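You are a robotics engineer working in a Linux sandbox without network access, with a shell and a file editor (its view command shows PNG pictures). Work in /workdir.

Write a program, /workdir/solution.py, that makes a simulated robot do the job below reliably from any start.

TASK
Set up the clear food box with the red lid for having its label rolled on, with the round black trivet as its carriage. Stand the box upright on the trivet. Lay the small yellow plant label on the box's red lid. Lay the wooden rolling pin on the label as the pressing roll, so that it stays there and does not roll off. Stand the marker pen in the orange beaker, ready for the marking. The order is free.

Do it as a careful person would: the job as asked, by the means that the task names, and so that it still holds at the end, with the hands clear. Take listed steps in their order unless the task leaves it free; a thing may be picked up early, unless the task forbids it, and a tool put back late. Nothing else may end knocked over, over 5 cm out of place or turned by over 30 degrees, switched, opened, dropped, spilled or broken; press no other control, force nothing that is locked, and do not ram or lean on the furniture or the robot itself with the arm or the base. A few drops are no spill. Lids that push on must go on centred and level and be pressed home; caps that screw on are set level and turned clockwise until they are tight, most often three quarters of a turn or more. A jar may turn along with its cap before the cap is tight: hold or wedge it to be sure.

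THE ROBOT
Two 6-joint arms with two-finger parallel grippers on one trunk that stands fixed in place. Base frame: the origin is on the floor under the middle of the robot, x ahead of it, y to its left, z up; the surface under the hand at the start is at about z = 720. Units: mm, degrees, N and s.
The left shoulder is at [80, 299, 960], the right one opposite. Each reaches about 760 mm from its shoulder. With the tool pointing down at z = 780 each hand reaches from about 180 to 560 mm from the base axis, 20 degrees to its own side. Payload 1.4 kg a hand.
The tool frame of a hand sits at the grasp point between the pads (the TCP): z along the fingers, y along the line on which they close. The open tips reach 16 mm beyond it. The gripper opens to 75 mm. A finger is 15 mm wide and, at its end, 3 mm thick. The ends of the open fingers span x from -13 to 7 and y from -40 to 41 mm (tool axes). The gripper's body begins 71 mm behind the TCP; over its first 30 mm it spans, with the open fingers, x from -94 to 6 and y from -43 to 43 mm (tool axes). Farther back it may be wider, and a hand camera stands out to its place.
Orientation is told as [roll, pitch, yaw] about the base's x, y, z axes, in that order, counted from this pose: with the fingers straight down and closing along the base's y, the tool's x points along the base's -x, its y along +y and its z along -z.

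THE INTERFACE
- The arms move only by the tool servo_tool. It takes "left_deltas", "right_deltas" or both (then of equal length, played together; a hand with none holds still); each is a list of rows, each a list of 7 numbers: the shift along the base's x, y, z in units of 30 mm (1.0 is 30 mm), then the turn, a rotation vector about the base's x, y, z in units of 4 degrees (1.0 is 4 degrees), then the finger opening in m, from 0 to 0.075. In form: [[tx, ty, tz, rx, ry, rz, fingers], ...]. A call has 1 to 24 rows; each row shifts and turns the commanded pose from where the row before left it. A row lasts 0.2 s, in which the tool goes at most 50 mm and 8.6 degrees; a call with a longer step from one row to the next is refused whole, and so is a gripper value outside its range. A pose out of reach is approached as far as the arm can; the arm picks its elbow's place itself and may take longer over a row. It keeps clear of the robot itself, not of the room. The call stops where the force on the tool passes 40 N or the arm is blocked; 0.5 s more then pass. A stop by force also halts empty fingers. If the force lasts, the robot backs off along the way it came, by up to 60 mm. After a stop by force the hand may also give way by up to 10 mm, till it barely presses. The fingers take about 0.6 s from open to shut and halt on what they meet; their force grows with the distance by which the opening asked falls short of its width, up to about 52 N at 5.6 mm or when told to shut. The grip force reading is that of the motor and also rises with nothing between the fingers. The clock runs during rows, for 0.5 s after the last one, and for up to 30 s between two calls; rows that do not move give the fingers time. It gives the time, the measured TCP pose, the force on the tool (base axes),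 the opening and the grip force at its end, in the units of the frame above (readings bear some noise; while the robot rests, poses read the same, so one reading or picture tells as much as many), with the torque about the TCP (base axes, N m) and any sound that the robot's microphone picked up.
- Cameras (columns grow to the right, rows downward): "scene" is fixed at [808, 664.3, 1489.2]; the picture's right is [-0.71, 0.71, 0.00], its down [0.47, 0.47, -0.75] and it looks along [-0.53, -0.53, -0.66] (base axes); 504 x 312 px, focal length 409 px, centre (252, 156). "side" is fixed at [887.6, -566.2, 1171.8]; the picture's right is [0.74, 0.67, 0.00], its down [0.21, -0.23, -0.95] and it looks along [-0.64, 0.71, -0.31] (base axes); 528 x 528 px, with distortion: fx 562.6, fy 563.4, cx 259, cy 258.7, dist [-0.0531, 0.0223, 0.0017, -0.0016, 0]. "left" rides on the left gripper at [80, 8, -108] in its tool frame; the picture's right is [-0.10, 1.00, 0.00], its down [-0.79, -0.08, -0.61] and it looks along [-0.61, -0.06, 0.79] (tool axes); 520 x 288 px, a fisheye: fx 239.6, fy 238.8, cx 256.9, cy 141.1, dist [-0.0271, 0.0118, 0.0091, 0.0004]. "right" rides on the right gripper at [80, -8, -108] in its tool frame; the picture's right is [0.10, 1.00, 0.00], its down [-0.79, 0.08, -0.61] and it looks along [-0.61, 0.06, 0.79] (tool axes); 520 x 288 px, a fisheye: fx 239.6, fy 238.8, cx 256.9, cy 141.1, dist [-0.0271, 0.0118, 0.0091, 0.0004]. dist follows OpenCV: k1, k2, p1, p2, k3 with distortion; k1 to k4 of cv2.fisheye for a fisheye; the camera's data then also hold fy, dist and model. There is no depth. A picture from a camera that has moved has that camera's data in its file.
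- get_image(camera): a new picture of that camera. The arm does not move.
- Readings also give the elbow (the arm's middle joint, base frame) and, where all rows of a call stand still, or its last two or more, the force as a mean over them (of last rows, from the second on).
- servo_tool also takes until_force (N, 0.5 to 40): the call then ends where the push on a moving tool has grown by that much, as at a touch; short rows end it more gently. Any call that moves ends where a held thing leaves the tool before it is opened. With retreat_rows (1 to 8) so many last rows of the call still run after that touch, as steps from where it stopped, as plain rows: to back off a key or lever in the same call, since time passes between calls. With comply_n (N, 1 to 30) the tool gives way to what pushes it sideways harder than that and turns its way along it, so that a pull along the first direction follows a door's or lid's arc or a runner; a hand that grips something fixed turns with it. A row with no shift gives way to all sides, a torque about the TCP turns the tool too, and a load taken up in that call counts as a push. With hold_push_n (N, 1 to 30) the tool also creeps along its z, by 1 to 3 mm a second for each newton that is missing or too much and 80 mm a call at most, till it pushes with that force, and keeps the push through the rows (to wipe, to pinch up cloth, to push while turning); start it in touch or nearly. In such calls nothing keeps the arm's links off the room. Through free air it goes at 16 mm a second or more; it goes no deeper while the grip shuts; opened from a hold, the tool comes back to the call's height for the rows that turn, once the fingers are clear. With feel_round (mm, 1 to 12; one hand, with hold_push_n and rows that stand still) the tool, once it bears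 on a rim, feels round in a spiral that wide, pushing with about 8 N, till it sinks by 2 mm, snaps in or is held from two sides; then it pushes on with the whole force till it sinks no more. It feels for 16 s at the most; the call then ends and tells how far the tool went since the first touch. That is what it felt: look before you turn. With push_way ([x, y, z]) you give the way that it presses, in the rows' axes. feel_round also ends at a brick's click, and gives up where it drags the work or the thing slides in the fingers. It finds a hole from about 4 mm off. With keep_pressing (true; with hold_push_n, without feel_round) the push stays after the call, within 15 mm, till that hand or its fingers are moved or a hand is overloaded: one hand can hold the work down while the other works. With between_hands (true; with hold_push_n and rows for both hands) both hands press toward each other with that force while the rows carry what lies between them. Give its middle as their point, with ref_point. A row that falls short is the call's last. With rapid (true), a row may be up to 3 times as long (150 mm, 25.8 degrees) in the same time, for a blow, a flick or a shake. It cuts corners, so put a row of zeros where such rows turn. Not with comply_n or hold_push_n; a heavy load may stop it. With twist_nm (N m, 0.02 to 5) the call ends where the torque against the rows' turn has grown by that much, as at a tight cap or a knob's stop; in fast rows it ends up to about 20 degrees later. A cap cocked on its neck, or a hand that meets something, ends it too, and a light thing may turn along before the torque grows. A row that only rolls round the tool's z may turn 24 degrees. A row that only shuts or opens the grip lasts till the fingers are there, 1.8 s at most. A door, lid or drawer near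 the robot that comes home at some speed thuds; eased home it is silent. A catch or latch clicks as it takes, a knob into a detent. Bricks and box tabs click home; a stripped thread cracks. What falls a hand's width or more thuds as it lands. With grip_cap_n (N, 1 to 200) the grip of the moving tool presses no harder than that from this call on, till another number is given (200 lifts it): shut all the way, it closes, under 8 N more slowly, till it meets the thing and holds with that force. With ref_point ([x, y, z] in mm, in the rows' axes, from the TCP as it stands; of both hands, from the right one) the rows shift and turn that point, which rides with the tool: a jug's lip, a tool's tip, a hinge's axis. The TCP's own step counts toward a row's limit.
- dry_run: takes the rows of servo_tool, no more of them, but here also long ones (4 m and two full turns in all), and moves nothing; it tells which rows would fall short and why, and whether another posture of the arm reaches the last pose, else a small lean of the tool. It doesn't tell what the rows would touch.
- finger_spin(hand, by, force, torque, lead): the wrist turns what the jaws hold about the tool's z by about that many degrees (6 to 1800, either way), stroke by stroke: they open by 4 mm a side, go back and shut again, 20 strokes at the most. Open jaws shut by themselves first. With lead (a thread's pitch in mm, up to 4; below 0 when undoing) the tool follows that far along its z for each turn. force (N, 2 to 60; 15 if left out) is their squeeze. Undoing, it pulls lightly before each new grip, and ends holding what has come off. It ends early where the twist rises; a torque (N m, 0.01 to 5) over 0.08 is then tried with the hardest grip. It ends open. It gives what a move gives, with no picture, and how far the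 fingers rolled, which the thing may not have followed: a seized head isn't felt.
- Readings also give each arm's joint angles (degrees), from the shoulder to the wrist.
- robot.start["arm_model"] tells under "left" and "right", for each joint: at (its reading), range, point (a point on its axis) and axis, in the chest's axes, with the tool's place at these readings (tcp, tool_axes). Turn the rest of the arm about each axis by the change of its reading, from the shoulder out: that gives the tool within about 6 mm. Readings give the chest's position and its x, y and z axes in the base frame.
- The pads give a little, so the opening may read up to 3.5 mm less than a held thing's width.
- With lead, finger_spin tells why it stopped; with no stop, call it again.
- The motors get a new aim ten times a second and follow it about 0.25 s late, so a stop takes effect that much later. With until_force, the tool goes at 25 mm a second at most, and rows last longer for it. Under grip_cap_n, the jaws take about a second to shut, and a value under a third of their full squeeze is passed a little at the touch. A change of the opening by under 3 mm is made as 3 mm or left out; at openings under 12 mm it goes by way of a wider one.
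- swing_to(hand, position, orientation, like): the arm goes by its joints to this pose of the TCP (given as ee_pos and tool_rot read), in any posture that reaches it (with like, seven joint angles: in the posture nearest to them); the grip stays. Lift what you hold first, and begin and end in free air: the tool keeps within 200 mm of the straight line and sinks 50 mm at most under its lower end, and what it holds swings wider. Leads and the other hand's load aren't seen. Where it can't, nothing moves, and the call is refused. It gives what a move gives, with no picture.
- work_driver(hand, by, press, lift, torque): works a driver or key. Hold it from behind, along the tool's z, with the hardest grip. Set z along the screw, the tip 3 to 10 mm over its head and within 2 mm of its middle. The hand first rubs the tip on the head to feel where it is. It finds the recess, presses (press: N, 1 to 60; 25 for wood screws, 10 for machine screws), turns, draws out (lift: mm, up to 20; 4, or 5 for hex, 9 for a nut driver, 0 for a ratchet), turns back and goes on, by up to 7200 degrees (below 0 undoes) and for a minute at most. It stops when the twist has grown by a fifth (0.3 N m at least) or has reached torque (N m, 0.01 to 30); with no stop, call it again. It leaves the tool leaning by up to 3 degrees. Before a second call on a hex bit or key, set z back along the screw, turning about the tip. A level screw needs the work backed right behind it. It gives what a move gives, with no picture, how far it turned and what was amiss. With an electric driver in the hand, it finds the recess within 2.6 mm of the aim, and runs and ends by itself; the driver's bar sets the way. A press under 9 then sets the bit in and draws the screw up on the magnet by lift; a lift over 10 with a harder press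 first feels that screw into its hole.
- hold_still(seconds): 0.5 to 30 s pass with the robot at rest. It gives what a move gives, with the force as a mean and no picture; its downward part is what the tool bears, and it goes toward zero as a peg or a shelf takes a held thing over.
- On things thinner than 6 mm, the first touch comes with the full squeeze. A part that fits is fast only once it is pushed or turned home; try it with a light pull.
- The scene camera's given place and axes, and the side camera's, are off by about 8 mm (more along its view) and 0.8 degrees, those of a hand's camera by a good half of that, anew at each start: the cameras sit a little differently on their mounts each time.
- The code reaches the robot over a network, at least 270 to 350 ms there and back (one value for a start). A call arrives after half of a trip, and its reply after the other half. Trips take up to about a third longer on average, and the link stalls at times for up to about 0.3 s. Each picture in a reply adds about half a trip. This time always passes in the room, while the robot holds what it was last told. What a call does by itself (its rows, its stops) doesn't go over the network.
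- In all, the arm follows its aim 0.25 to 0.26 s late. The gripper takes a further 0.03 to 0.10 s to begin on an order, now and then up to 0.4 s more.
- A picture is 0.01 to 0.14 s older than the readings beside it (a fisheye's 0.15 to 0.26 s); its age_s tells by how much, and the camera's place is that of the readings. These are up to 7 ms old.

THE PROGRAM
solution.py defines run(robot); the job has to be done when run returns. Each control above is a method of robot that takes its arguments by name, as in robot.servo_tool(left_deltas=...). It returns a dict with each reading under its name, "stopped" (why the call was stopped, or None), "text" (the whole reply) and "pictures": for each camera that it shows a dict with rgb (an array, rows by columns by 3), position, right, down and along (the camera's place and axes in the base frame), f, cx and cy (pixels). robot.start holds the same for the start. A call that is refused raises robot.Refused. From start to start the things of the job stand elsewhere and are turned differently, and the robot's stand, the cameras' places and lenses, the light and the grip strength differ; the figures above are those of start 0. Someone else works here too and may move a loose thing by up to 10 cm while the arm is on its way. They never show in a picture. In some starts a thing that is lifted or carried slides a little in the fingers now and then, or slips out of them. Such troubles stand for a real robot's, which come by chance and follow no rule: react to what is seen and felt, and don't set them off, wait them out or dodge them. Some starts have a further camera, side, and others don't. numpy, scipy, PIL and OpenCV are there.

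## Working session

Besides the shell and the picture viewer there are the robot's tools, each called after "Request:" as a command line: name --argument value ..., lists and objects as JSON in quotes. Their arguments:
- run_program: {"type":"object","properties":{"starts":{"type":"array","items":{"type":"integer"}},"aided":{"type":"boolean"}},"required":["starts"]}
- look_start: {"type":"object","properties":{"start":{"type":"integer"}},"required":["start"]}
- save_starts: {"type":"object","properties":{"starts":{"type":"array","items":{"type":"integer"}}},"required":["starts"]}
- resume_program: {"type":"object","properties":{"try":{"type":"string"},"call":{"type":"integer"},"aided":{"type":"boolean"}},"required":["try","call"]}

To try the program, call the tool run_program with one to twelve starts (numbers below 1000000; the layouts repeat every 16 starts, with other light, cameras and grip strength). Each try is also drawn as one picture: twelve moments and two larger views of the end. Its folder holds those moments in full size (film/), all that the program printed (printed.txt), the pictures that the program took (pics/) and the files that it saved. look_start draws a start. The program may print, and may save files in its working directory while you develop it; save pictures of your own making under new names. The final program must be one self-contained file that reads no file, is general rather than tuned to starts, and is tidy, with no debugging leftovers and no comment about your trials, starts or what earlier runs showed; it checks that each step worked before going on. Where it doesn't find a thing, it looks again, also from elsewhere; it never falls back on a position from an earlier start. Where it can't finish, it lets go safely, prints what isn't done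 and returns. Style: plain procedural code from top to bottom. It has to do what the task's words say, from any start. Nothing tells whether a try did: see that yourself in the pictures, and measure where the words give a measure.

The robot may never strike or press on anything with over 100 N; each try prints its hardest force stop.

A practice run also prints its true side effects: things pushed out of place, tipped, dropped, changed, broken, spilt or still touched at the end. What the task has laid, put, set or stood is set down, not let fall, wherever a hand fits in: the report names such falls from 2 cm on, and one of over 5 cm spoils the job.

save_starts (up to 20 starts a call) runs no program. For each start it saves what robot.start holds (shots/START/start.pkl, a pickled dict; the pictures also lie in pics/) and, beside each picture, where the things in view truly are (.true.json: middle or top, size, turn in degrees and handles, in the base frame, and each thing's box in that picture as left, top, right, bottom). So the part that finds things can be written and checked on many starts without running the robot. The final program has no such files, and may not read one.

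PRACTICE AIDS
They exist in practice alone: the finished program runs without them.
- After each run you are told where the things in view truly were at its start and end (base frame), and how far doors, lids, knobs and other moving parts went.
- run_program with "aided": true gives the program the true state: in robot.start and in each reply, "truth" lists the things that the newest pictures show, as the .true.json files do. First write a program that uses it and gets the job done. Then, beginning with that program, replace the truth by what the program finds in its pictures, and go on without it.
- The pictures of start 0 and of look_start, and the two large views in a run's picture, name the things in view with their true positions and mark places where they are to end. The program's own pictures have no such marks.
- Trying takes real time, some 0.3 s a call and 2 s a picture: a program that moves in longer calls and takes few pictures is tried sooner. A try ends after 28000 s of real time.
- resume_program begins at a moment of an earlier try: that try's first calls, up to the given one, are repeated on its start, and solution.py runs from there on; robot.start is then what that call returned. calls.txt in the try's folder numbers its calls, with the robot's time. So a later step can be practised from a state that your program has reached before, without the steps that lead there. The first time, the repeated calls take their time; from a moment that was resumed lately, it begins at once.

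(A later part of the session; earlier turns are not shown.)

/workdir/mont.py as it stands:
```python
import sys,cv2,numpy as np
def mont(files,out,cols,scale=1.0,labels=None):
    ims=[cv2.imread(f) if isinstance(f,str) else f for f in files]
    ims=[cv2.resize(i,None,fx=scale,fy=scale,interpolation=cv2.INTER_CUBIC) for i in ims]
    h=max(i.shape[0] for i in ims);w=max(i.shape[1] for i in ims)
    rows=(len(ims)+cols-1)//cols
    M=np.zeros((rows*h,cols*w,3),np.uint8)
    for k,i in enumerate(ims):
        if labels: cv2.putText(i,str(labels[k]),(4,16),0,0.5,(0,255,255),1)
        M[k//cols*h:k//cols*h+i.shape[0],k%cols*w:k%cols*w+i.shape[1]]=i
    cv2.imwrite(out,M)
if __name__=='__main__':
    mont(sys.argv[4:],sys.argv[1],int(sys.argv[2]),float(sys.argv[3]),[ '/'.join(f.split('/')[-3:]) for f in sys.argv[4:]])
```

Request:
run_program --starts '[2,5,8]' --aided true

```text
start 2: the program ran to its end; ended at 84 s after 50 calls; force stops 0; side effects: none; picture: runs/003_start2/film.png
truly, at the start (base frame, mm): food box middle [490.0, -192.0, 750.0], turned -90.0 degrees; trivet middle [500.0, -12.0, 729.0], turned -90.0 degrees; plant label middle [600.0, 148.0, 813.0], turned -90.0 degrees; lid middle [490.0, -192.0, 779.0], turned -90.0 degrees; rolling pin middle [350.0, -2.0, 748.0], turned -90.0 degrees; marker pen middle [477.0, 216.0, 729.0], turned -138.0 degrees; orange beaker middle [514.0, 380.0, 778.0], turned -119.0 degrees; tumbler middle [600.0, 148.0, 766.0], turned -90.0 degrees
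truly, at the end (base frame, mm): food box middle [490.0, -192.0, 750.0], turned -90.0 degrees; trivet middle [500.0, -12.0, 729.0], turned -90.0 degrees; plant label middle [600.0, 148.0, 813.0], turned -90.0 degrees; lid middle [490.0, -192.0, 779.0], turned -90.0 degrees; rolling pin middle [350.0, -2.0, 748.0], turned -90.0 degrees; marker pen middle [477.0, 216.0, 729.0], turned -138.0 degrees; orange beaker middle [514.0, 380.0, 778.0], turned -119.0 degrees
truly, parts that move: kitchen scale tare button slides from 0 (shut) to 2 (open) mm: -0 at the start, -0 to -0 on the way, -0 at the end

start 5: the program ran to its end; ended at 86 s after 50 calls; force stops 0; side effects: none; picture: runs/003_start5/film.png
truly, at the start (base frame, mm): food box middle [490.0, -260.0, 750.0], turned -90.0 degrees; trivet middle [500.0, -80.0, 729.0], turned -90.0 degrees; plant label middle [600.0, 80.0, 813.0], turned -90.0 degrees; lid middle [490.0, -260.0, 779.0], turned -90.0 degrees; rolling pin middle [350.0, -70.0, 748.0], turned -90.0 degrees; marker pen middle [453.0, 126.0, 729.0], turned -123.0 degrees; orange beaker middle [575.0, 210.0, 778.0], turned -23.0 degrees; tumbler middle [600.0, 80.0, 766.0], turned -90.0 degrees
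truly, at the end (base frame, mm): food box middle [490.0, -260.0, 750.0], turned -90.0 degrees; trivet middle [500.0, -80.0, 729.0], turned -90.0 degrees; plant label middle [600.0, 80.0, 813.0], turned -90.0 degrees; lid middle [490.0, -260.0, 779.0], turned -90.0 degrees; rolling pin middle [350.0, -70.0, 748.0], turned -90.0 degrees; marker pen middle [453.0, 126.0, 729.0], turned -123.0 degrees; orange beaker middle [673.0, 217.0, 778.0], turned -25.0 degrees; measuring jug middle [700.0, -420.0, 792.0], turned -110.0 degrees
truly, parts that move: kitchen scale tare button slides from 0 (shut) to 2 (open) mm: -0 at the start, -0 to -0 on the way, -0 at the end

start 8: the program ran to its end; ended at 85 s after 50 calls; force stops 0; side effects: none; picture: runs/003_start8/film.png
truly, at the start (base frame, mm): food box middle [490.0, -176.0, 750.0], turned -90.0 degrees; trivet middle [500.0, 4.0, 729.0], turned -90.0 degrees; plant label middle [600.0, 164.0, 813.0], turned -90.0 degrees; lid middle [490.0, -176.0, 779.0], turned -90.0 degrees; rolling pin middle [350.0, 14.0, 748.0], turned -90.0 degrees; marker pen middle [455.0, 304.0, 729.0], turned -116.0 degrees; orange beaker middle [638.0, 279.0, 778.0], turned 176.0 degrees; measuring jug middle [700.0, -337.0, 792.0], turned -110.0 degrees; hand scoop middle [715.0, -171.0, 741.0], turned -4.0 degrees; tumbler middle [600.0, 164.0, 766.0], turned -90.0 degrees; kitchen scale tare button middle [714.0, -41.0, 739.0], slid to -0.0 (shut 0.0, open 2.0)
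truly, at the end (base frame, mm): food box middle [490.0, -176.0, 750.0], turned -90.0 degrees; trivet middle [484.0, 75.0, 729.0], turned -84.0 degrees; plant label middle [600.0, 164.0, 813.0], turned -90.0 degrees; lid middle [490.0, -176.0, 779.0], turned -90.0 degrees; rolling pin middle [350.0, 14.0, 748.0], turned -90.0 degrees; marker pen middle [455.0, 304.0, 729.0], turned -116.0 degrees; orange beaker middle [638.0, 279.0, 778.0], turned 176.0 degrees
truly, parts that move: kitchen scale tare button slides from 0 (shut) to 2 (open) mm: -0 at the start, -0 to -0 on the way, -0 at the end
```

```bash
cd /workdir; ls runs/003_start2/pics | grep png | tr '\n' ' '; python3 mont.py v/a.png 3 1.0 $(ls runs/003_start2/pics/*.png | grep -v 000_ | head -15); python3 mont.py v/b.png 3 1.0 $(ls runs/003_start2/pics/*.png | grep -v 000_ | tail -10)
```

```text
000_left.png 000_right.png 000_scene.png 000_side.png 002_scene.png 003_left.png 004_right.png 006_left.png 009_left.png 011_left.png 014_left.png 016_left.png 019_left.png 021_left.png 024_left.png 026_left.png 029_left.png 031_left.png 034_left.png 036_left.png 040_right.png 043_right.png 045_right.png 048_right.png 051_right.png 053_right.png 056_right.png 058_right.png 061_right.png 
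```

View /workdir/v/a.png

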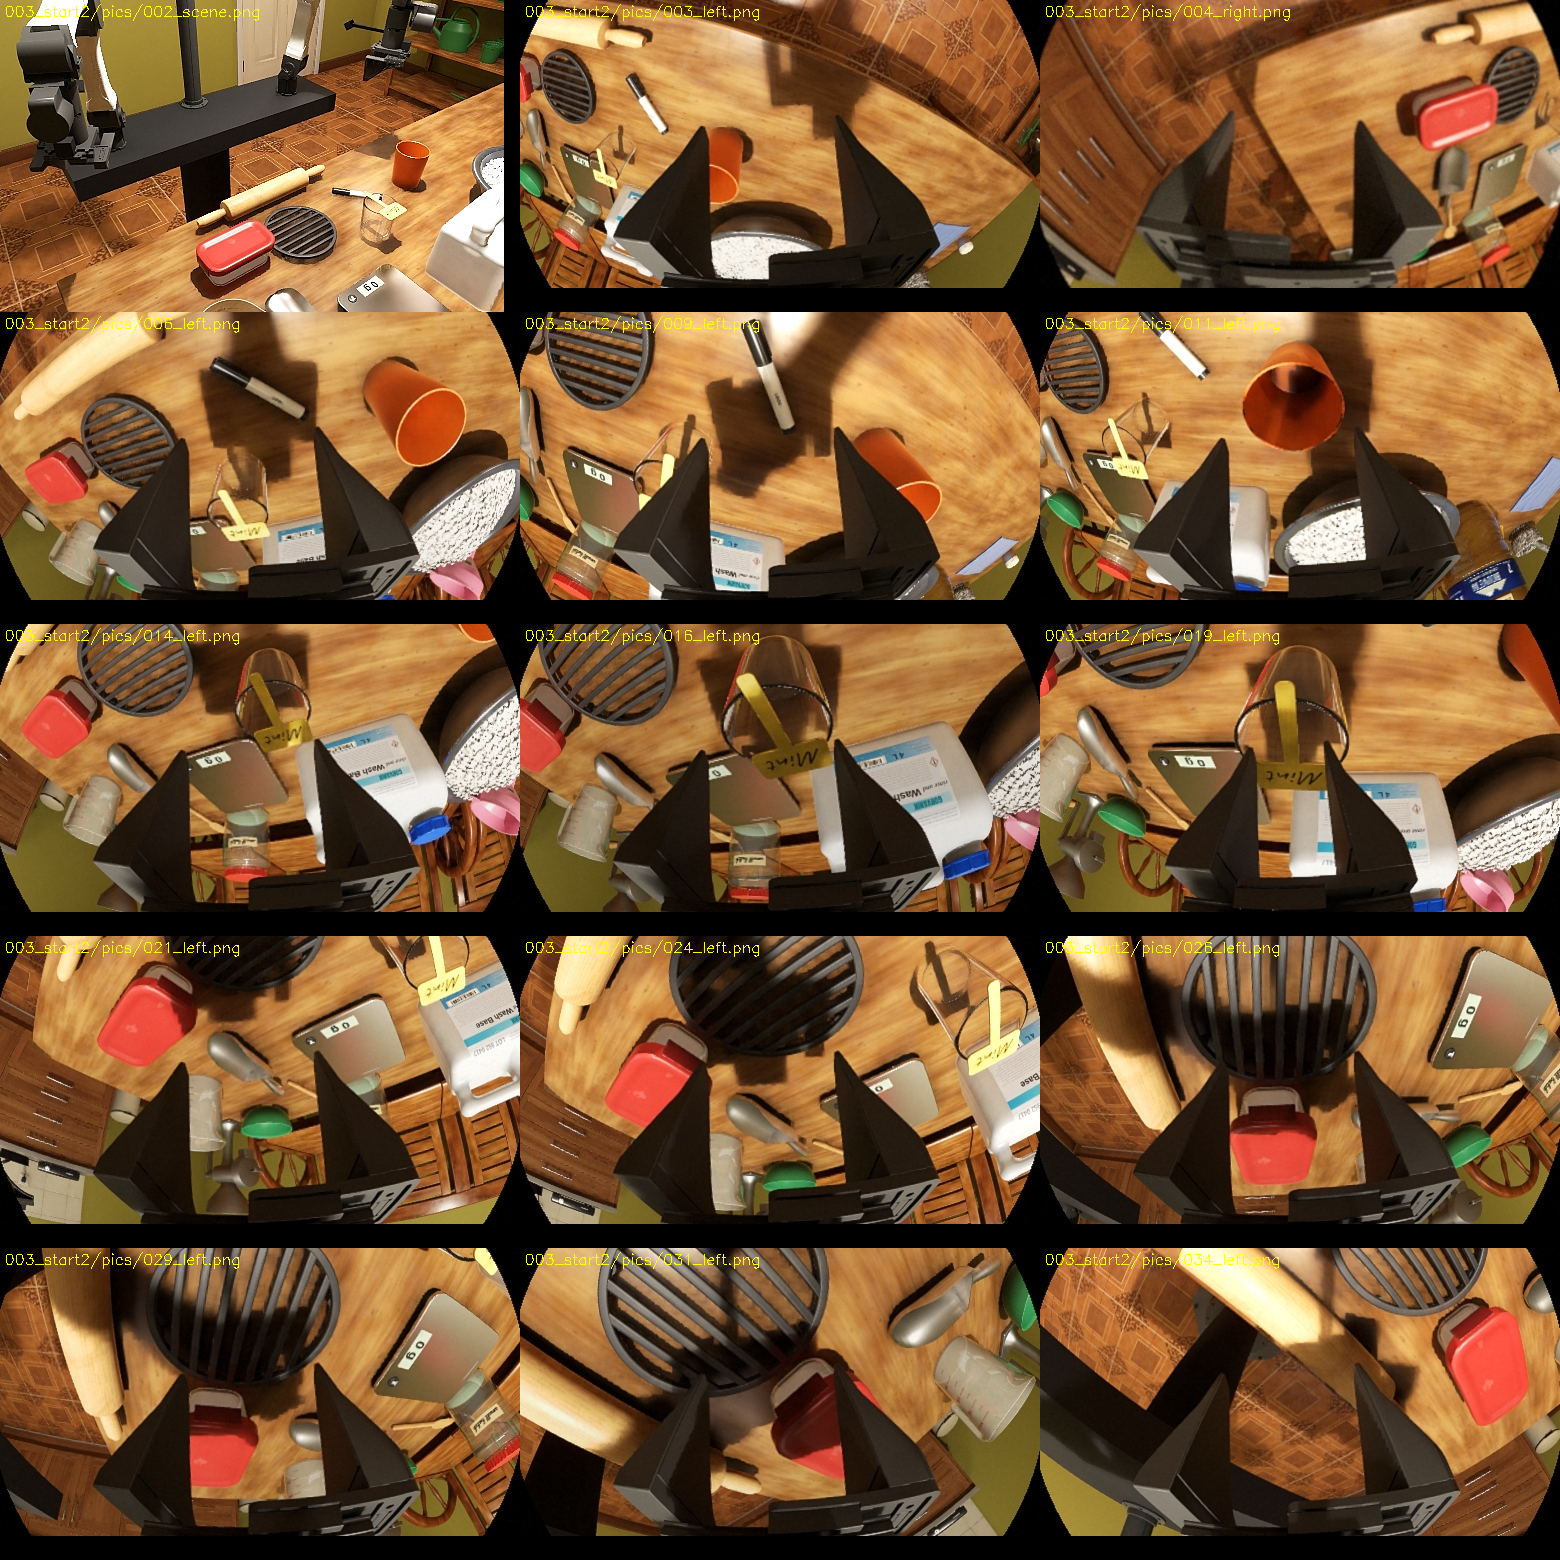

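View /workdir/v/b.png

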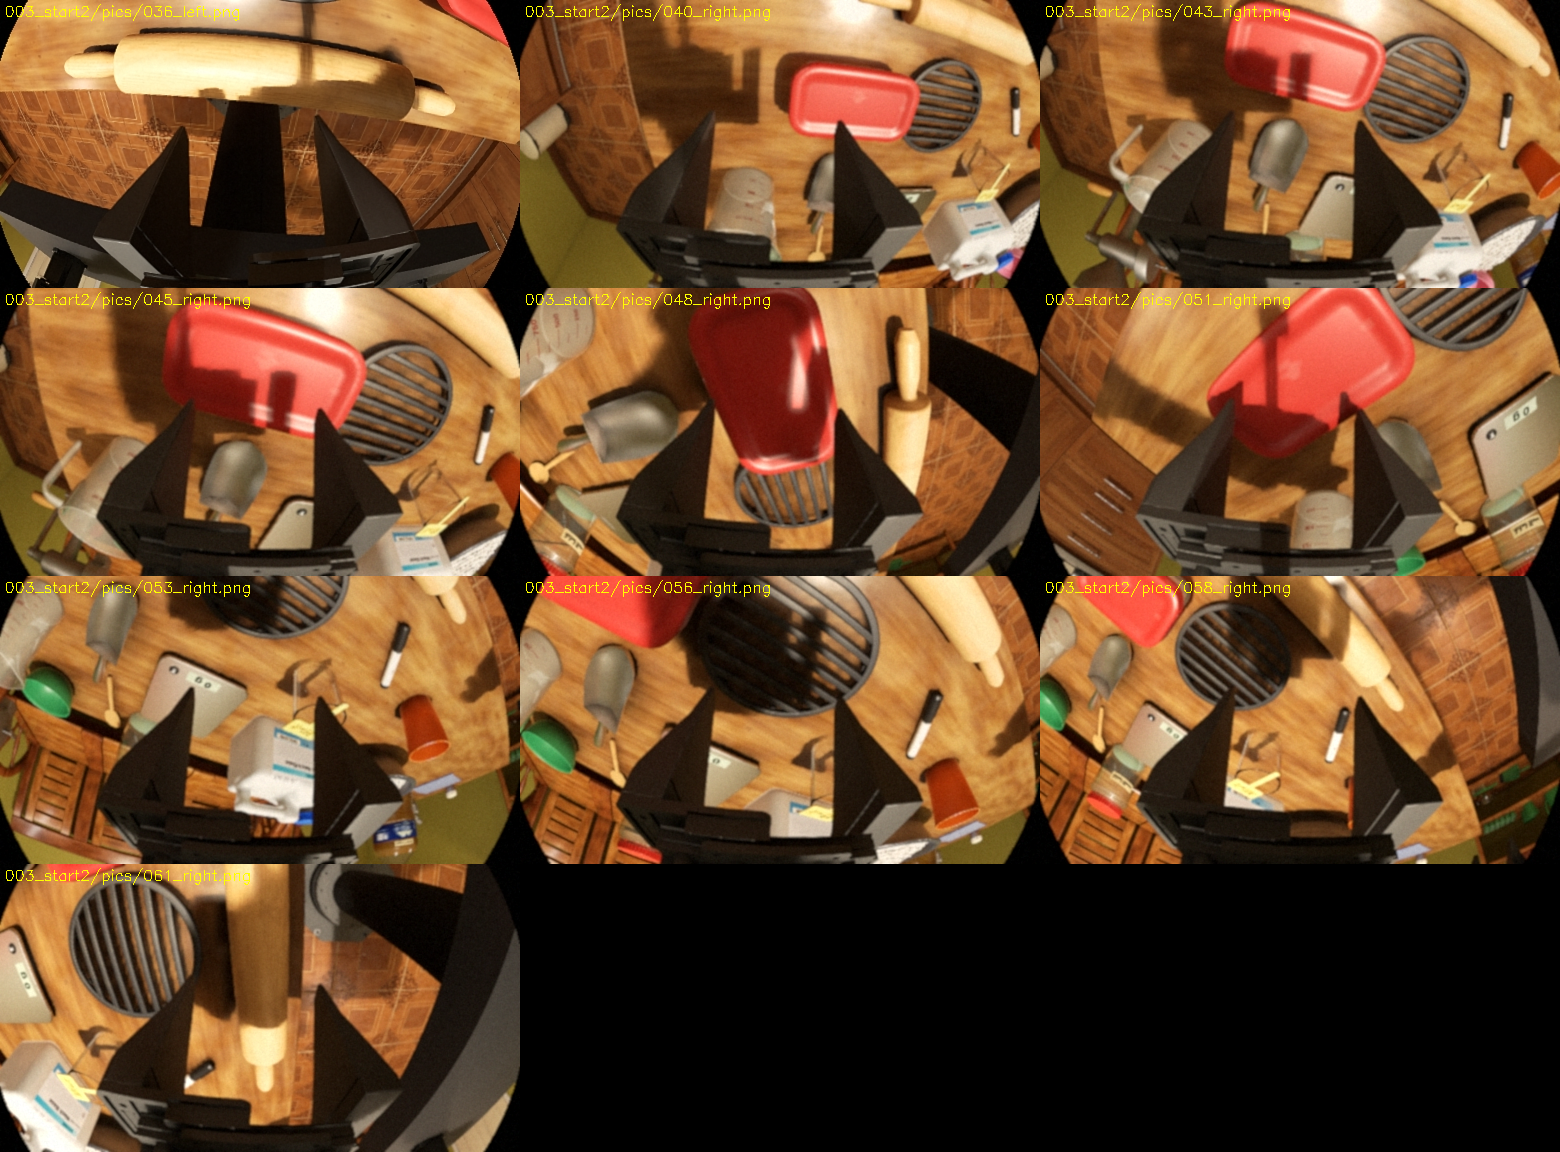

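```bash
cd /workdir; cat > vis.py <<'E'
import numpy as np, cv2, pickle
from kin import *
def cam_of(pic):
    U,_,V=np.linalg.svd(np.array([pic['right'],pic['down'],pic['along']]).T)
    return np.array(pic['position'],float),U@V
def lens(pic,Q):
    x,y,z=Q[...,0],Q[...,1],Q[...,2]
    k=pic.get('dist')
    if pic.get('model')=='fisheye':
        r=np.hypot(x,y)+1e-9;t=np.arctan2(r,z);t2=t*t
        s=t*(1+t2*(k[0]+t2*(k[1]+t2*(k[2]+t2*k[3]))))/r
        a,b=x*s,y*s
    else:
        z=np.maximum(z,1e-3);a,b=x/z,y/z
        if k is not None:
            r2=np.minimum(a*a+b*b,1.5);s=1+r2*(k[0]+r2*(k[1]+r2*k[4]))
            a,b=a*s+2*k[2]*a*b+k[3]*(r2+2*a*a),b*s+k[2]*(r2+2*b*b)+2*k[3]*a*b
    return np.stack([pic['f']*a+pic['cx'],pic.get('fy',pic['f'])*b+pic['cy']],-1)
def project(pic,cam,P): return lens(pic,(P-cam[0])@cam[1])
def ring(r,z,n=48):
    t=np.arange(n)*2*np.pi/n;return np.c_[r*np.cos(t),r*np.sin(t),np.full(n,z)]
def rrect(l,w,r,z,cx=0,n=7):
    out=[]
    for k,(sx,sy) in enumerate(((1,1),(-1,1),(-1,-1),(1,-1))):
        t=(k+np.linspace(0,1,n))*np.pi/2
        out.append(np.c_[cx+sx*(l/2-r)+r*np.cos(t),sy*(w/2-r)+r*np.sin(t),np.full(n,z)])
    return np.vstack(out)
def lathe(*prof,n=32): return np.vstack([ring(r,x,n)[:,[2,0,1]] for x,r in prof])
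def outline(part,eye):
    "3-D polygon that bounds a convex part as seen from the eye"
    d=part-eye;a=d/np.linalg.norm(d,axis=1)[:,None];a=a.mean(0);a/=np.linalg.norm(a)
    e1=np.cross(a,[0.3,0.9,0.1]);e1/=np.linalg.norm(e1);e2=np.cross(a,e1)
    w=np.maximum(d@a,1e-3)
    idx=cv2.convexHull((1000*np.c_[d@e1/w,d@e2/w]).astype(np.float32),returnPoints=False)[:,0]
    return part[idx]
def resample(poly,n):
    P=np.vstack([poly,poly[:1]]);s=np.r_[0,np.cumsum(np.linalg.norm(np.diff(P,axis=0),axis=1))]
    t=(np.arange(n)+.5)*s[-1]/n
    return np.stack([np.interp(t,s,P[:,i]) for i in range(3)],1)
def draw(img,pic,cam,parts,scale,col=(0,255,0)):
    for part in parts:
        uv=project(pic,cam,resample(outline(part,cam[0]),150))
        cv2.polylines(img,[np.round(((uv+.5)*scale-.5)*16).astype(np.int32)],True,col,1,cv2.LINE_AA,4)
def big(pic,scale): return cv2.resize(pic['rgb'][...,::-1],None,fx=scale,fy=scale,interpolation=cv2.INTER_CUBIC)
def ortho(pic,cam,c,half,res,z):
    g=np.arange(-half,half,res)+res/2
    X,Y=np.meshgrid(c[0]+g,c[1]+g,indexing='ij')
    uv=project(pic,cam,np.stack([X,Y,np.full_like(X,z)],-1)).astype(np.float32)
    return cv2.remap(pic['rgb'],uv[...,0],uv[...,1],cv2.INTER_CUBIC)
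E
python3 - <<'E'
from vis import *
from mont import mont
L=pickle.load(open('runs/003_start2/log.pkl','rb'))['log']
def o(i,name,half,z):
    e=L[i];T={t['name']:t for t in e['truth']}
    im=ortho(e['pic'],cam_of(e['pic']),T[name]['centre'],half,2*half/520,z)[...,::-1].copy()
    for k in range(-20,21):
        p=int(260+k*10*260/half)
        cv2.line(im,(p,0),(p,12 if k%5 else 24),(255,255,0),1);cv2.line(im,(0,p),(12 if k%5 else 24,p),(255,255,0),1)
    return im
print([(i,e['cam'],e['tag']) for i,e in enumerate(L)])
mont([o(7,'plant label',80,813),o(8,'plant label',80,813),o(4,'marker pen',90,729),o(24,'trivet',120,736),o(17,'lid',120,786),o(15,'rolling pin',230,748)],'v/a.png',3)
E
```

```text
[(0, 'scene', ''), (1, 'left', ''), (2, 'right', ''), (3, 'left', 'pen'), (4, 'left', 'pen'), (5, 'left', 'beaker'), (6, 'left', 'label'), (7, 'left', 'label'), (8, 'left', 'label'), (9, 'left', 'trivet'), (10, 'left', 'trivet'), (11, 'left', 'trivet'), (12, 'left', 'trivet'), (13, 'left', 'lid'), (14, 'left', 'pin'), (15, 'left', 'pin'), (16, 'right', 'lid'), (17, 'right', 'lid'), (18, 'right', 'lid'), (19, 'right', 'lid'), (20, 'right', 'lid'), (21, 'right', 'trivet'), (22, 'right', 'trivet'), (23, 'right', 'pin'), (24, 'right', 'pin')]
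```

View /workdir/v/a.png

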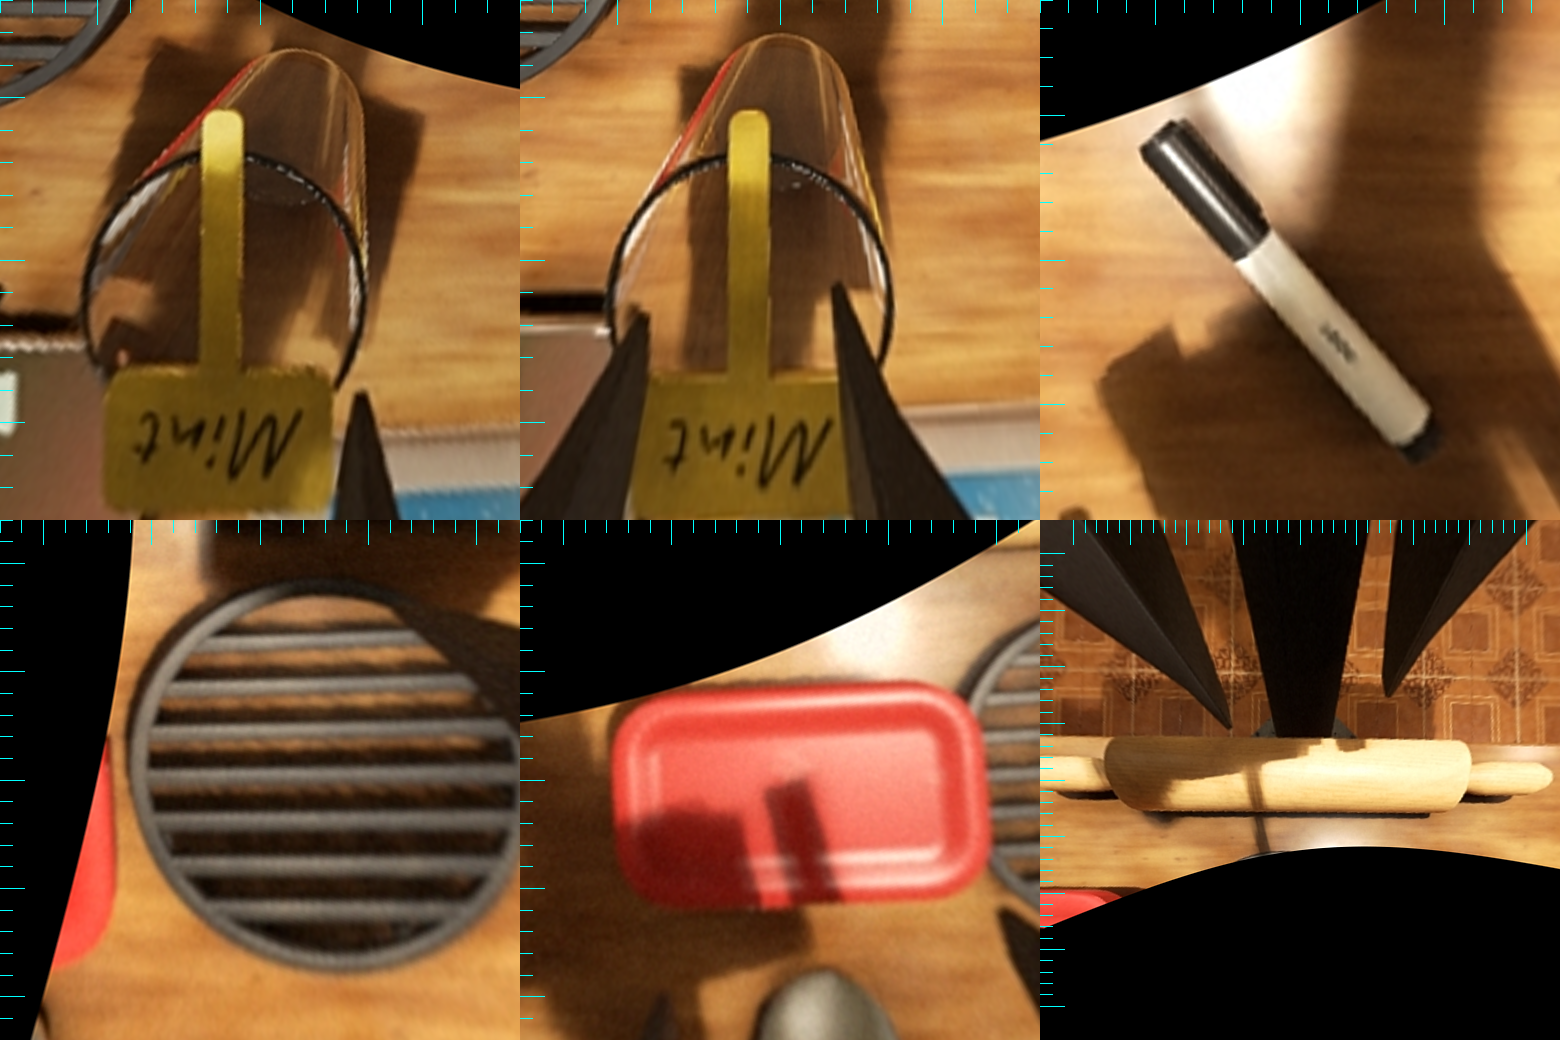

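```bash
cd /workdir; python3 - <<'E'
from vis import *
from mont import mont
ims=[]
for f in ['shots/15/pics/000_scene.png','shots/3/pics/000_scene.png','shots/5/pics/000_left.png','runs/003_start2/pics/016_left.png','runs/003_start2/pics/061_right.png']:
    im=cv2.imread(f);x=cv2.GaussianBlur(im.astype(np.float32),(0,0),0.7)+8
    b,g,r=x[...,0],x[...,1],x[...,2];s=r+g+b
    m=(2*g-r-b)/s;n=(r-b)/s
    ims+=[im,cv2.applyColorMap(np.clip(128+m*400,0,255).astype(np.uint8),cv2.COLORMAP_TURBO),cv2.applyColorMap(np.clip(30+n*330,0,255).astype(np.uint8),cv2.COLORMAP_TURBO)]
mont(ims,'v/a.png',3)
E
```

```text
(no output)
```

View /workdir/v/a.png

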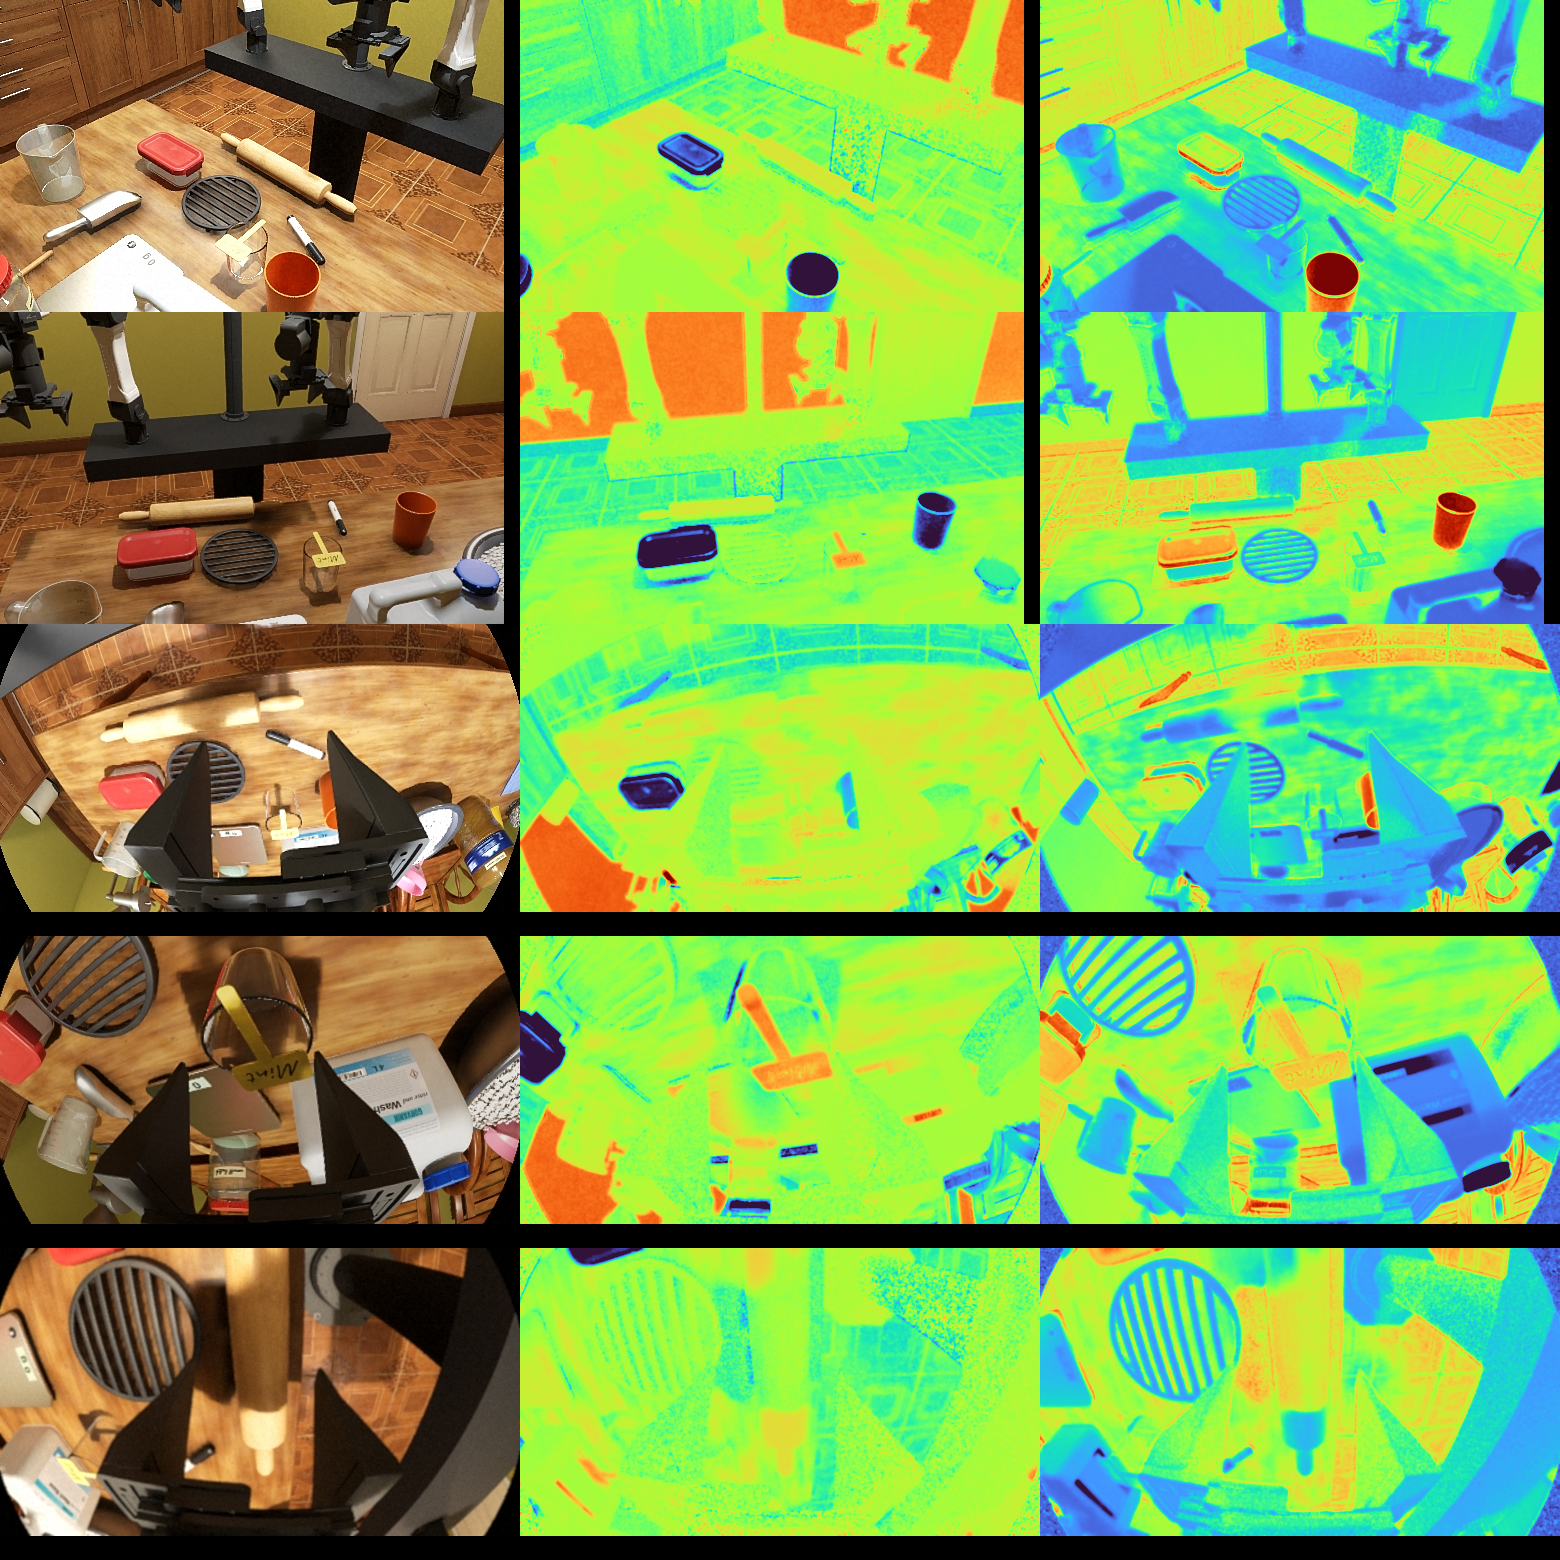

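```bash
cd /workdir; cat > models.py <<'E'
from vis import *
from scipy.ndimage import map_coordinates
V=np.vstack
def box(x0,x1,y0,y1,z0,z1): return np.array([[x,y,z] for x in(x0,x1) for y in(y0,y1) for z in(z0,z1)],float)
# origin: centre as in truth; x along the long side
W=dict(red=(0,-6,0),orange=(0,-3,4),iron=(-.6,0,-5),yellow=(.8,10,0),wood=(1.2,8,-1.5),white=(1,0,-4),black=(-1.2,0,-2.5))
M={
'lid':[('red',V([rrect(166,98,25,-3),rrect(166,98,25,5),rrect(158,90,21,9)]),70),('red',box(83,85,-23,23,-8,4),10),('red',box(-85,-83,-23,23,-8,4),10)],
'trivet':[('iron',V([ring(90,2),ring(90,7),ring(87,9)]),70)],
'orange beaker':[('orange',V([ring(34,-57),ring(44,57)]),60)],
'plant label':[('yellow',rrect(38,62,5,0,33.5),36),('yellow',rrect(80,11,3,0,-12.5),36)],
'marker pen':[('black',lathe((19.5,9),(67.5,9)),20),('white',lathe((-61,8.2),(19.5,8.2)),24),('black',lathe((-67.5,6),(-61,6)),4)],
'rolling pin':[('wood',lathe((-130,25),(-127,27.5),(127,27.5),(130,25)),60),('wood',lathe((130,9),(175,13),(203,11),(210,7)),16),('wood',lathe((-130,9),(-175,13),(-203,11),(-210,7)),16)]}
YAW0={'plant label':90}
def place(t):
    R=rv([0,0,np.radians(t['yaw']+YAW0.get(t['name'],0))]);c=np.array(t['centre'],float)
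    return [(w,P@R.T+c,n) for w,P,n in M[t['name']]]
def hand_parts(gap):
    g=gap/2;out=[V([box(-94,-5,-62,62,-100,-72)])]
    for s in(1,-1):
        out.append(V([box(-3,3,s*g,s*(g+2),16,17),box(-12,7,s*g,s*(g+6),0,1),box(-82,4,s*g,s*(g+30),-70,-57)]))
    return out
def feats(rgb):
    x=cv2.GaussianBlur(rgb.astype(np.float32),(0,0),0.7)
    r,g,b=x[...,0],x[...,1],x[...,2];s=r+g+b+45
    return np.dstack([np.log(s),(2*g-r-b)/s,(r-b)/s])
def inside(poly,uv):
    P=poly.astype(np.float32);return np.array([cv2.pointPolygonTest(P,(float(u),float(v)),True) for u,v in uv])
def valid_mask(e):
    pic=e['pic'];h,w=pic['rgb'].shape[:2];m=np.zeros((h,w),np.uint8);m[2:-2,2:-2]=1
    if pic.get('model')=='fisheye':
        v,u=np.indices((h,w));m[np.hypot(u-pic['cx'],v-pic['cy'])>255]=0
        hd=e['cam'];p,R=np.array(e['read'][hd+'_ee_pos']),rpy(*e['read'][hd+'_tool_rot']);cam=cam_of(pic)
        for part in hand_parts(e['read'][hd+'_finger_gap']):
            uv=project(pic,cam,resample(outline(part@R.T+p,cam[0]),80)).astype(np.int32)
            cv2.fillPoly(m,[uv],0);cv2.polylines(m,[uv],True,0,22)
    return m
def contour(parts,pic,cam):
    "points, inward image normals, material of the visible outline"
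    polys=[resample(outline(P,cam[0]),n) for _,P,n in parts]
    full=[project(pic,cam,resample(outline(P,cam[0]),120)) for _,P,n in parts]
    out=[]
    for i,(w,P,n) in enumerate(parts):
        fine=resample(outline(P,cam[0]),n*3);uv=project(pic,cam,fine)
        t=uv[2::3]-uv[0::3];X=fine[1::3];uv=uv[1::3]
        N=np.c_[-t[:,1],t[:,0]];N/=np.linalg.norm(N,axis=1)[:,None]+1e-9
        if np.sum(N*(uv.mean(0)-uv))<0:N=-N
        ok=np.ones(n,bool)
        for j in range(len(parts)):
            if j!=i: ok&=inside(full[j],uv-1.0*N)<0
        out+=[(x,nn,w) for x,nn,k in zip(X,N,ok) if k]
    return np.array([o[0] for o in out]),np.array([o[1] for o in out]),[o[2] for o in out]
def profiles(F,uv,N,K,step=0.5):
    d=np.arange(-K-1,K+1+step/2,step);G=(uv[:,None]+d[None,:,None]*N[:,None]).astype(np.float32)
    f=cv2.remap(F,G[...,0],G[...,1],cv2.INTER_LINEAR,borderMode=cv2.BORDER_REPLICATE)
    k=int(2/step);return d[k//2:-k//2],f[:,k:]-f[:,:-k]
def okay(mask,uv):
    u=np.clip(np.round(uv[...,0]).astype(int),0,mask.shape[1]-1);v=np.clip(np.round(uv[...,1]).astype(int),0,mask.shape[0]-1)
    return mask[v,u]>0
def measure(F,mask,uv,N,w,K):
    d,D=profiles(F,uv,N,K);r=np.einsum('nkc,nc->nk',D,w)
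    k=np.argmax(np.tanh(r)*np.exp(-.5*(d/K)**2)+.05*r,1);i=np.arange(len(k));kk=np.clip(k,1,len(d)-2)
    for _ in range(2): kk=np.clip(kk+(r[i,kk+1]>r[i,kk]).astype(int)-(r[i,kk-1]>r[i,kk]).astype(int),1,len(d)-2)
    a,b,c=r[i,kk-1],r[i,kk],r[i,kk+1]
    off=d[kk]+.5*np.clip(.5*(a-c)/np.minimum(a-2*b+c,-1e-6),-1,1)
    return off,np.clip(np.tanh(2*b),0,1)*okay(mask,uv)
def shift_cam(cam,x,pivot):
    R=rv(np.radians(x[3:]));return R@(cam[0]-pivot)+pivot+x[:3],R@cam[1]
def fit_cam(e,things,x0=None):
    pic=e['pic'];F=feats(pic['rgb']);mask=valid_mask(e);cam0=cam_of(pic);hand=e['cam'] in('left','right')
    pivot=np.array(e['read'][e['cam']+'_ee_pos']) if hand else cam0[0]
    sig=np.array([8,8,8,4,4,4.] if hand else [8,8,8,.7,.7,.7])
    def gather(cam):
        C=[contour(place(t),pic,cam) for t in things]
        return V([c[0] for c in C]),V([c[1] for c in C]),np.array([W[w] for c in C for w in c[2]]),[t['name'] for t,c in zip(things,C) for w in c[2]],[w for c in C for w in c[2]]
    x=np.zeros(6) if x0 is None else x0.copy()
    if x0 is None:
        X,N,w,_,_=gather(cam0);rng=np.random.default_rng(0)
        for sb,sc,n in((4,1,3000),(2,.3,1000)):
            Fb=cv2.GaussianBlur(F,(0,0),sb if hand else sb/2);gx=cv2.Sobel(Fb,-1,1,0)/8;gy=cv2.Sobel(Fb,-1,0,1)/8
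            c=x+rng.normal(size=(n,6))*sig*sc*[.5,.5,.5,1,1,1]
            UV=np.array([project(pic,shift_cam(cam0,k,pivot),X) for k in c]).astype(np.float32)
            g=cv2.remap(gx,UV[...,0],UV[...,1],1)*N[:,:1]+cv2.remap(gy,UV[...,0],UV[...,1],1)*N[:,1:]
            s=(np.tanh(2*sb*(g*w).sum(-1))*okay(mask,UV)).sum(1);x=c[s.argmax()]
    for K in(8,5,3,3,2,2):
        cam=shift_cam(cam0,x,pivot);X,N,w,names,mats=gather(cam);uv=project(pic,cam,X)
        off,q=measure(F,mask,uv,N,w,K)
        f=lambda x:((project(pic,shift_cam(cam0,x,pivot),X)-uv)*N).sum(1)-off
        for it in range(4):
            r=f(x);Jm=np.stack([(f(x+1e-3*k)-r)/1e-3 for k in np.eye(6)],1);wt=q/(1+(r/(K/3))**2)/4
            H=Jm.T@(Jm*wt[:,None])+np.diag(sig**-2);x=x-np.linalg.solve(H,Jm.T@(wt*r)+x/sig**2)
    r=f(x);vis=okay(mask,uv)
    return x,np.sqrt(np.diag(np.linalg.inv(H))),(q*(abs(r)<1.2)).sum()/max(1,vis.sum()),shift_cam(cam0,x,pivot),dict(X=X,N=N,r=r,q=q,vis=vis,names=names,mats=mats,H=H)
def all_things(d):
    T={t['name']:t for t in d['start']['truth']};out=[]
    for e in d['log']:
        T=dict(T);T.update({t['name']:t for t in e['truth']});out.append([t for n,t in T.items() if n in M])
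    return out
E
cat > an1.py <<'E'
import sys
from models import *
from mont import mont
np.set_printoptions(precision=1,suppress=True,linewidth=170)
for run in sys.argv[1:]:
    d=pickle.load(open(run+'/log.pkl','rb'));ims=[];res=[]
    for e,th in zip(d['log'],all_things(d)):
        x,s,sc,cam,info=fit_cam(e,th);res.append((x,s,sc,cam,info))
        q=np.array(e['read'].get(e['cam']+'_joint angles',[0]*7))[J]
        print(e['cam'][0],'%-6s'%e['tag'],x,'sd',s[[0,3]],'%.2f'%sc,q.round())
        im=big(e['pic'],1.5)
        for t in th: draw(im,e['pic'],cam,[p[1] for p in place(t)],1.5)
        if e['cam']!='scene':
            hd=e['cam'];p,R=np.array(e['read'][hd+'_ee_pos']),rpy(*e['read'][hd+'_tool_rot'])
            draw(im,e['pic'],cam_of(e['pic']),[k@R.T+p for k in hand_parts(e['read'][hd+'_finger_gap'])],1.5,(255,255,0))
        ims.append(im)
    pickle.dump(res,open(run+'/fit.pkl','wb'))
mont([ims[i] for i in(0,3,7,8,15,17,24,13)],'v/a.png',2)
E
time python3 an1.py runs/003_start2
```

```text
s        [ 2.  -6.  -2.2  0.2 -0.7  0.6] sd [4.  0.2] 0.79 [0 0 0 0 0 0]
l        [ 1.   1.7 -7.1 -2.4  1.4  0.4] sd [3.  0.4] 0.80 [-26.   8.  95.  77.  90.  -1.]
r        [ 3.   2.3 -3.   0.3  3.5 -3. ] sd [3.5 0.4] 0.65 [-26.   8.  94.  77.  90.  -2.]
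l pen    [ 6.4  6.3 -7.9 -0.5  3.1  0.4] sd [1.  0.1] 0.74 [12. 38. 71. 70. 90.  0.]
l pen    [ 2.1  6.7 -5.9 -0.9  3.3  0.4] sd [1.6 0.3] 0.71 [ 8. 45. 66. 69. 90. 36.]
l beaker [ 2.   4.4 -9.1 -1.6  1.6  0.2] sd [1.6 0.3] 0.55 [-10.  49.  48.  80.  90.   0.]
l label  [  4.5   7.6 -10.1  -0.2   2.4   0.1] sd [1.9 0.3] 0.77 [18. 55. 34. 75. 90.  0.]
l label  [  0.    6.8 -12.2  -0.1   2.3   0.5] sd [2.4 0.5] 0.69 [16. 69. 24. 69. 90.  0.]
l label  [-0.2  7.7 -8.9  0.1  1.1 -0.6] sd [1.7 0.3] 0.62 [15. 67. 29. 66. 90. 18.]
l trivet [  8.1   8.  -14.4   0.5   2.2  -0.2] sd [1.8 0.3] 0.73 [35. 56. 35. 65. 90.  0.]
l trivet [  4.6  11.3 -14.6   0.4   2.4  -0.2] sd [0.8 0.2] 0.77 [35. 72. 19. 74. 90.  0.]
l trivet [  5.1   6.7 -13.1   1.2   1.6   0.6] sd [1.3 0.3] 0.69 [ 39.  71.  25.  73.  90. -43.]
l trivet [  1.6   6.2 -13.2   1.2   1.5   0.2] sd [1.3 0.4] 0.67 [ 38.  73.  19.  76.  90. -32.]
l lid    [  5.3   2.8 -14.7   1.1   0.8   1.1] sd [1.2 0.7] 0.68 [ 45.  55.  64.  41.  91. -80.]
l pin    [  5.6   2.6 -14.1   1.5   1.9   0.2] sd [2.  0.4] 0.78 [ 52.  36.  81.  62.  90. -79.]
l pin    [  0.4   3.3 -14.9   1.    2.3   0.3] sd [3.  0.7] 0.73 [  52.   33.   93.   55.   90. -117.]
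r lid    [ 0.5  1.1 -3.1 -1.8  2.7 -3.3] sd [1.5 0.3] 0.61 [ 1. 34. 70. 75. 90.  0.]
r lid    [-0.2 -0.5 -3.9 -2.5  2.6 -3.6] sd [1.4 0.2] 0.70 [14. 50. 45. 81. 90.  0.]
r lid    [-1.2  0.7 -1.4 -2.9  2.7 -3.4] sd [0.8 0.2] 0.69 [14. 54. 53. 72. 90.  0.]
r lid    [-4.8 -7.  -2.3 -2.7  1.6 -3.6] sd [0.9 0.4] 0.57 [ 19.  50.  64.  67.  90. -55.]
r lid    [-0.5 -0.8 -5.8 -3.   1.8 -3.1] sd [1.6 0.6] 0.78 [10. 50. 64. 67. 90. 55.]
r trivet [-1.9 -7.7 -8.  -2.4  1.9 -4.1] sd [3.4 0.3] 0.66 [33. 55. 35. 69. 91.  1.]
r trivet [  0.7 -12.3   5.9  -9.4   4.2  -1.5] sd [3.  0.4] 0.29 [33. 68. 24. 73. 90.  1.]
r pin    [17.2  8.1 17.3  0.9 -5.7 -3.2] sd [1.6 0.4] 0.66 [46. 45. 59. 76. 90.  0.]
r pin    [  3.1 -10.8  -2.9  -4.7  -0.2  -3.6] sd [1.  0.4] 0.64 [ 49.  44.  73.  64.  90. -36.]
real	0m12.699s
user	0m10.873s
sys	0m0.887s
```

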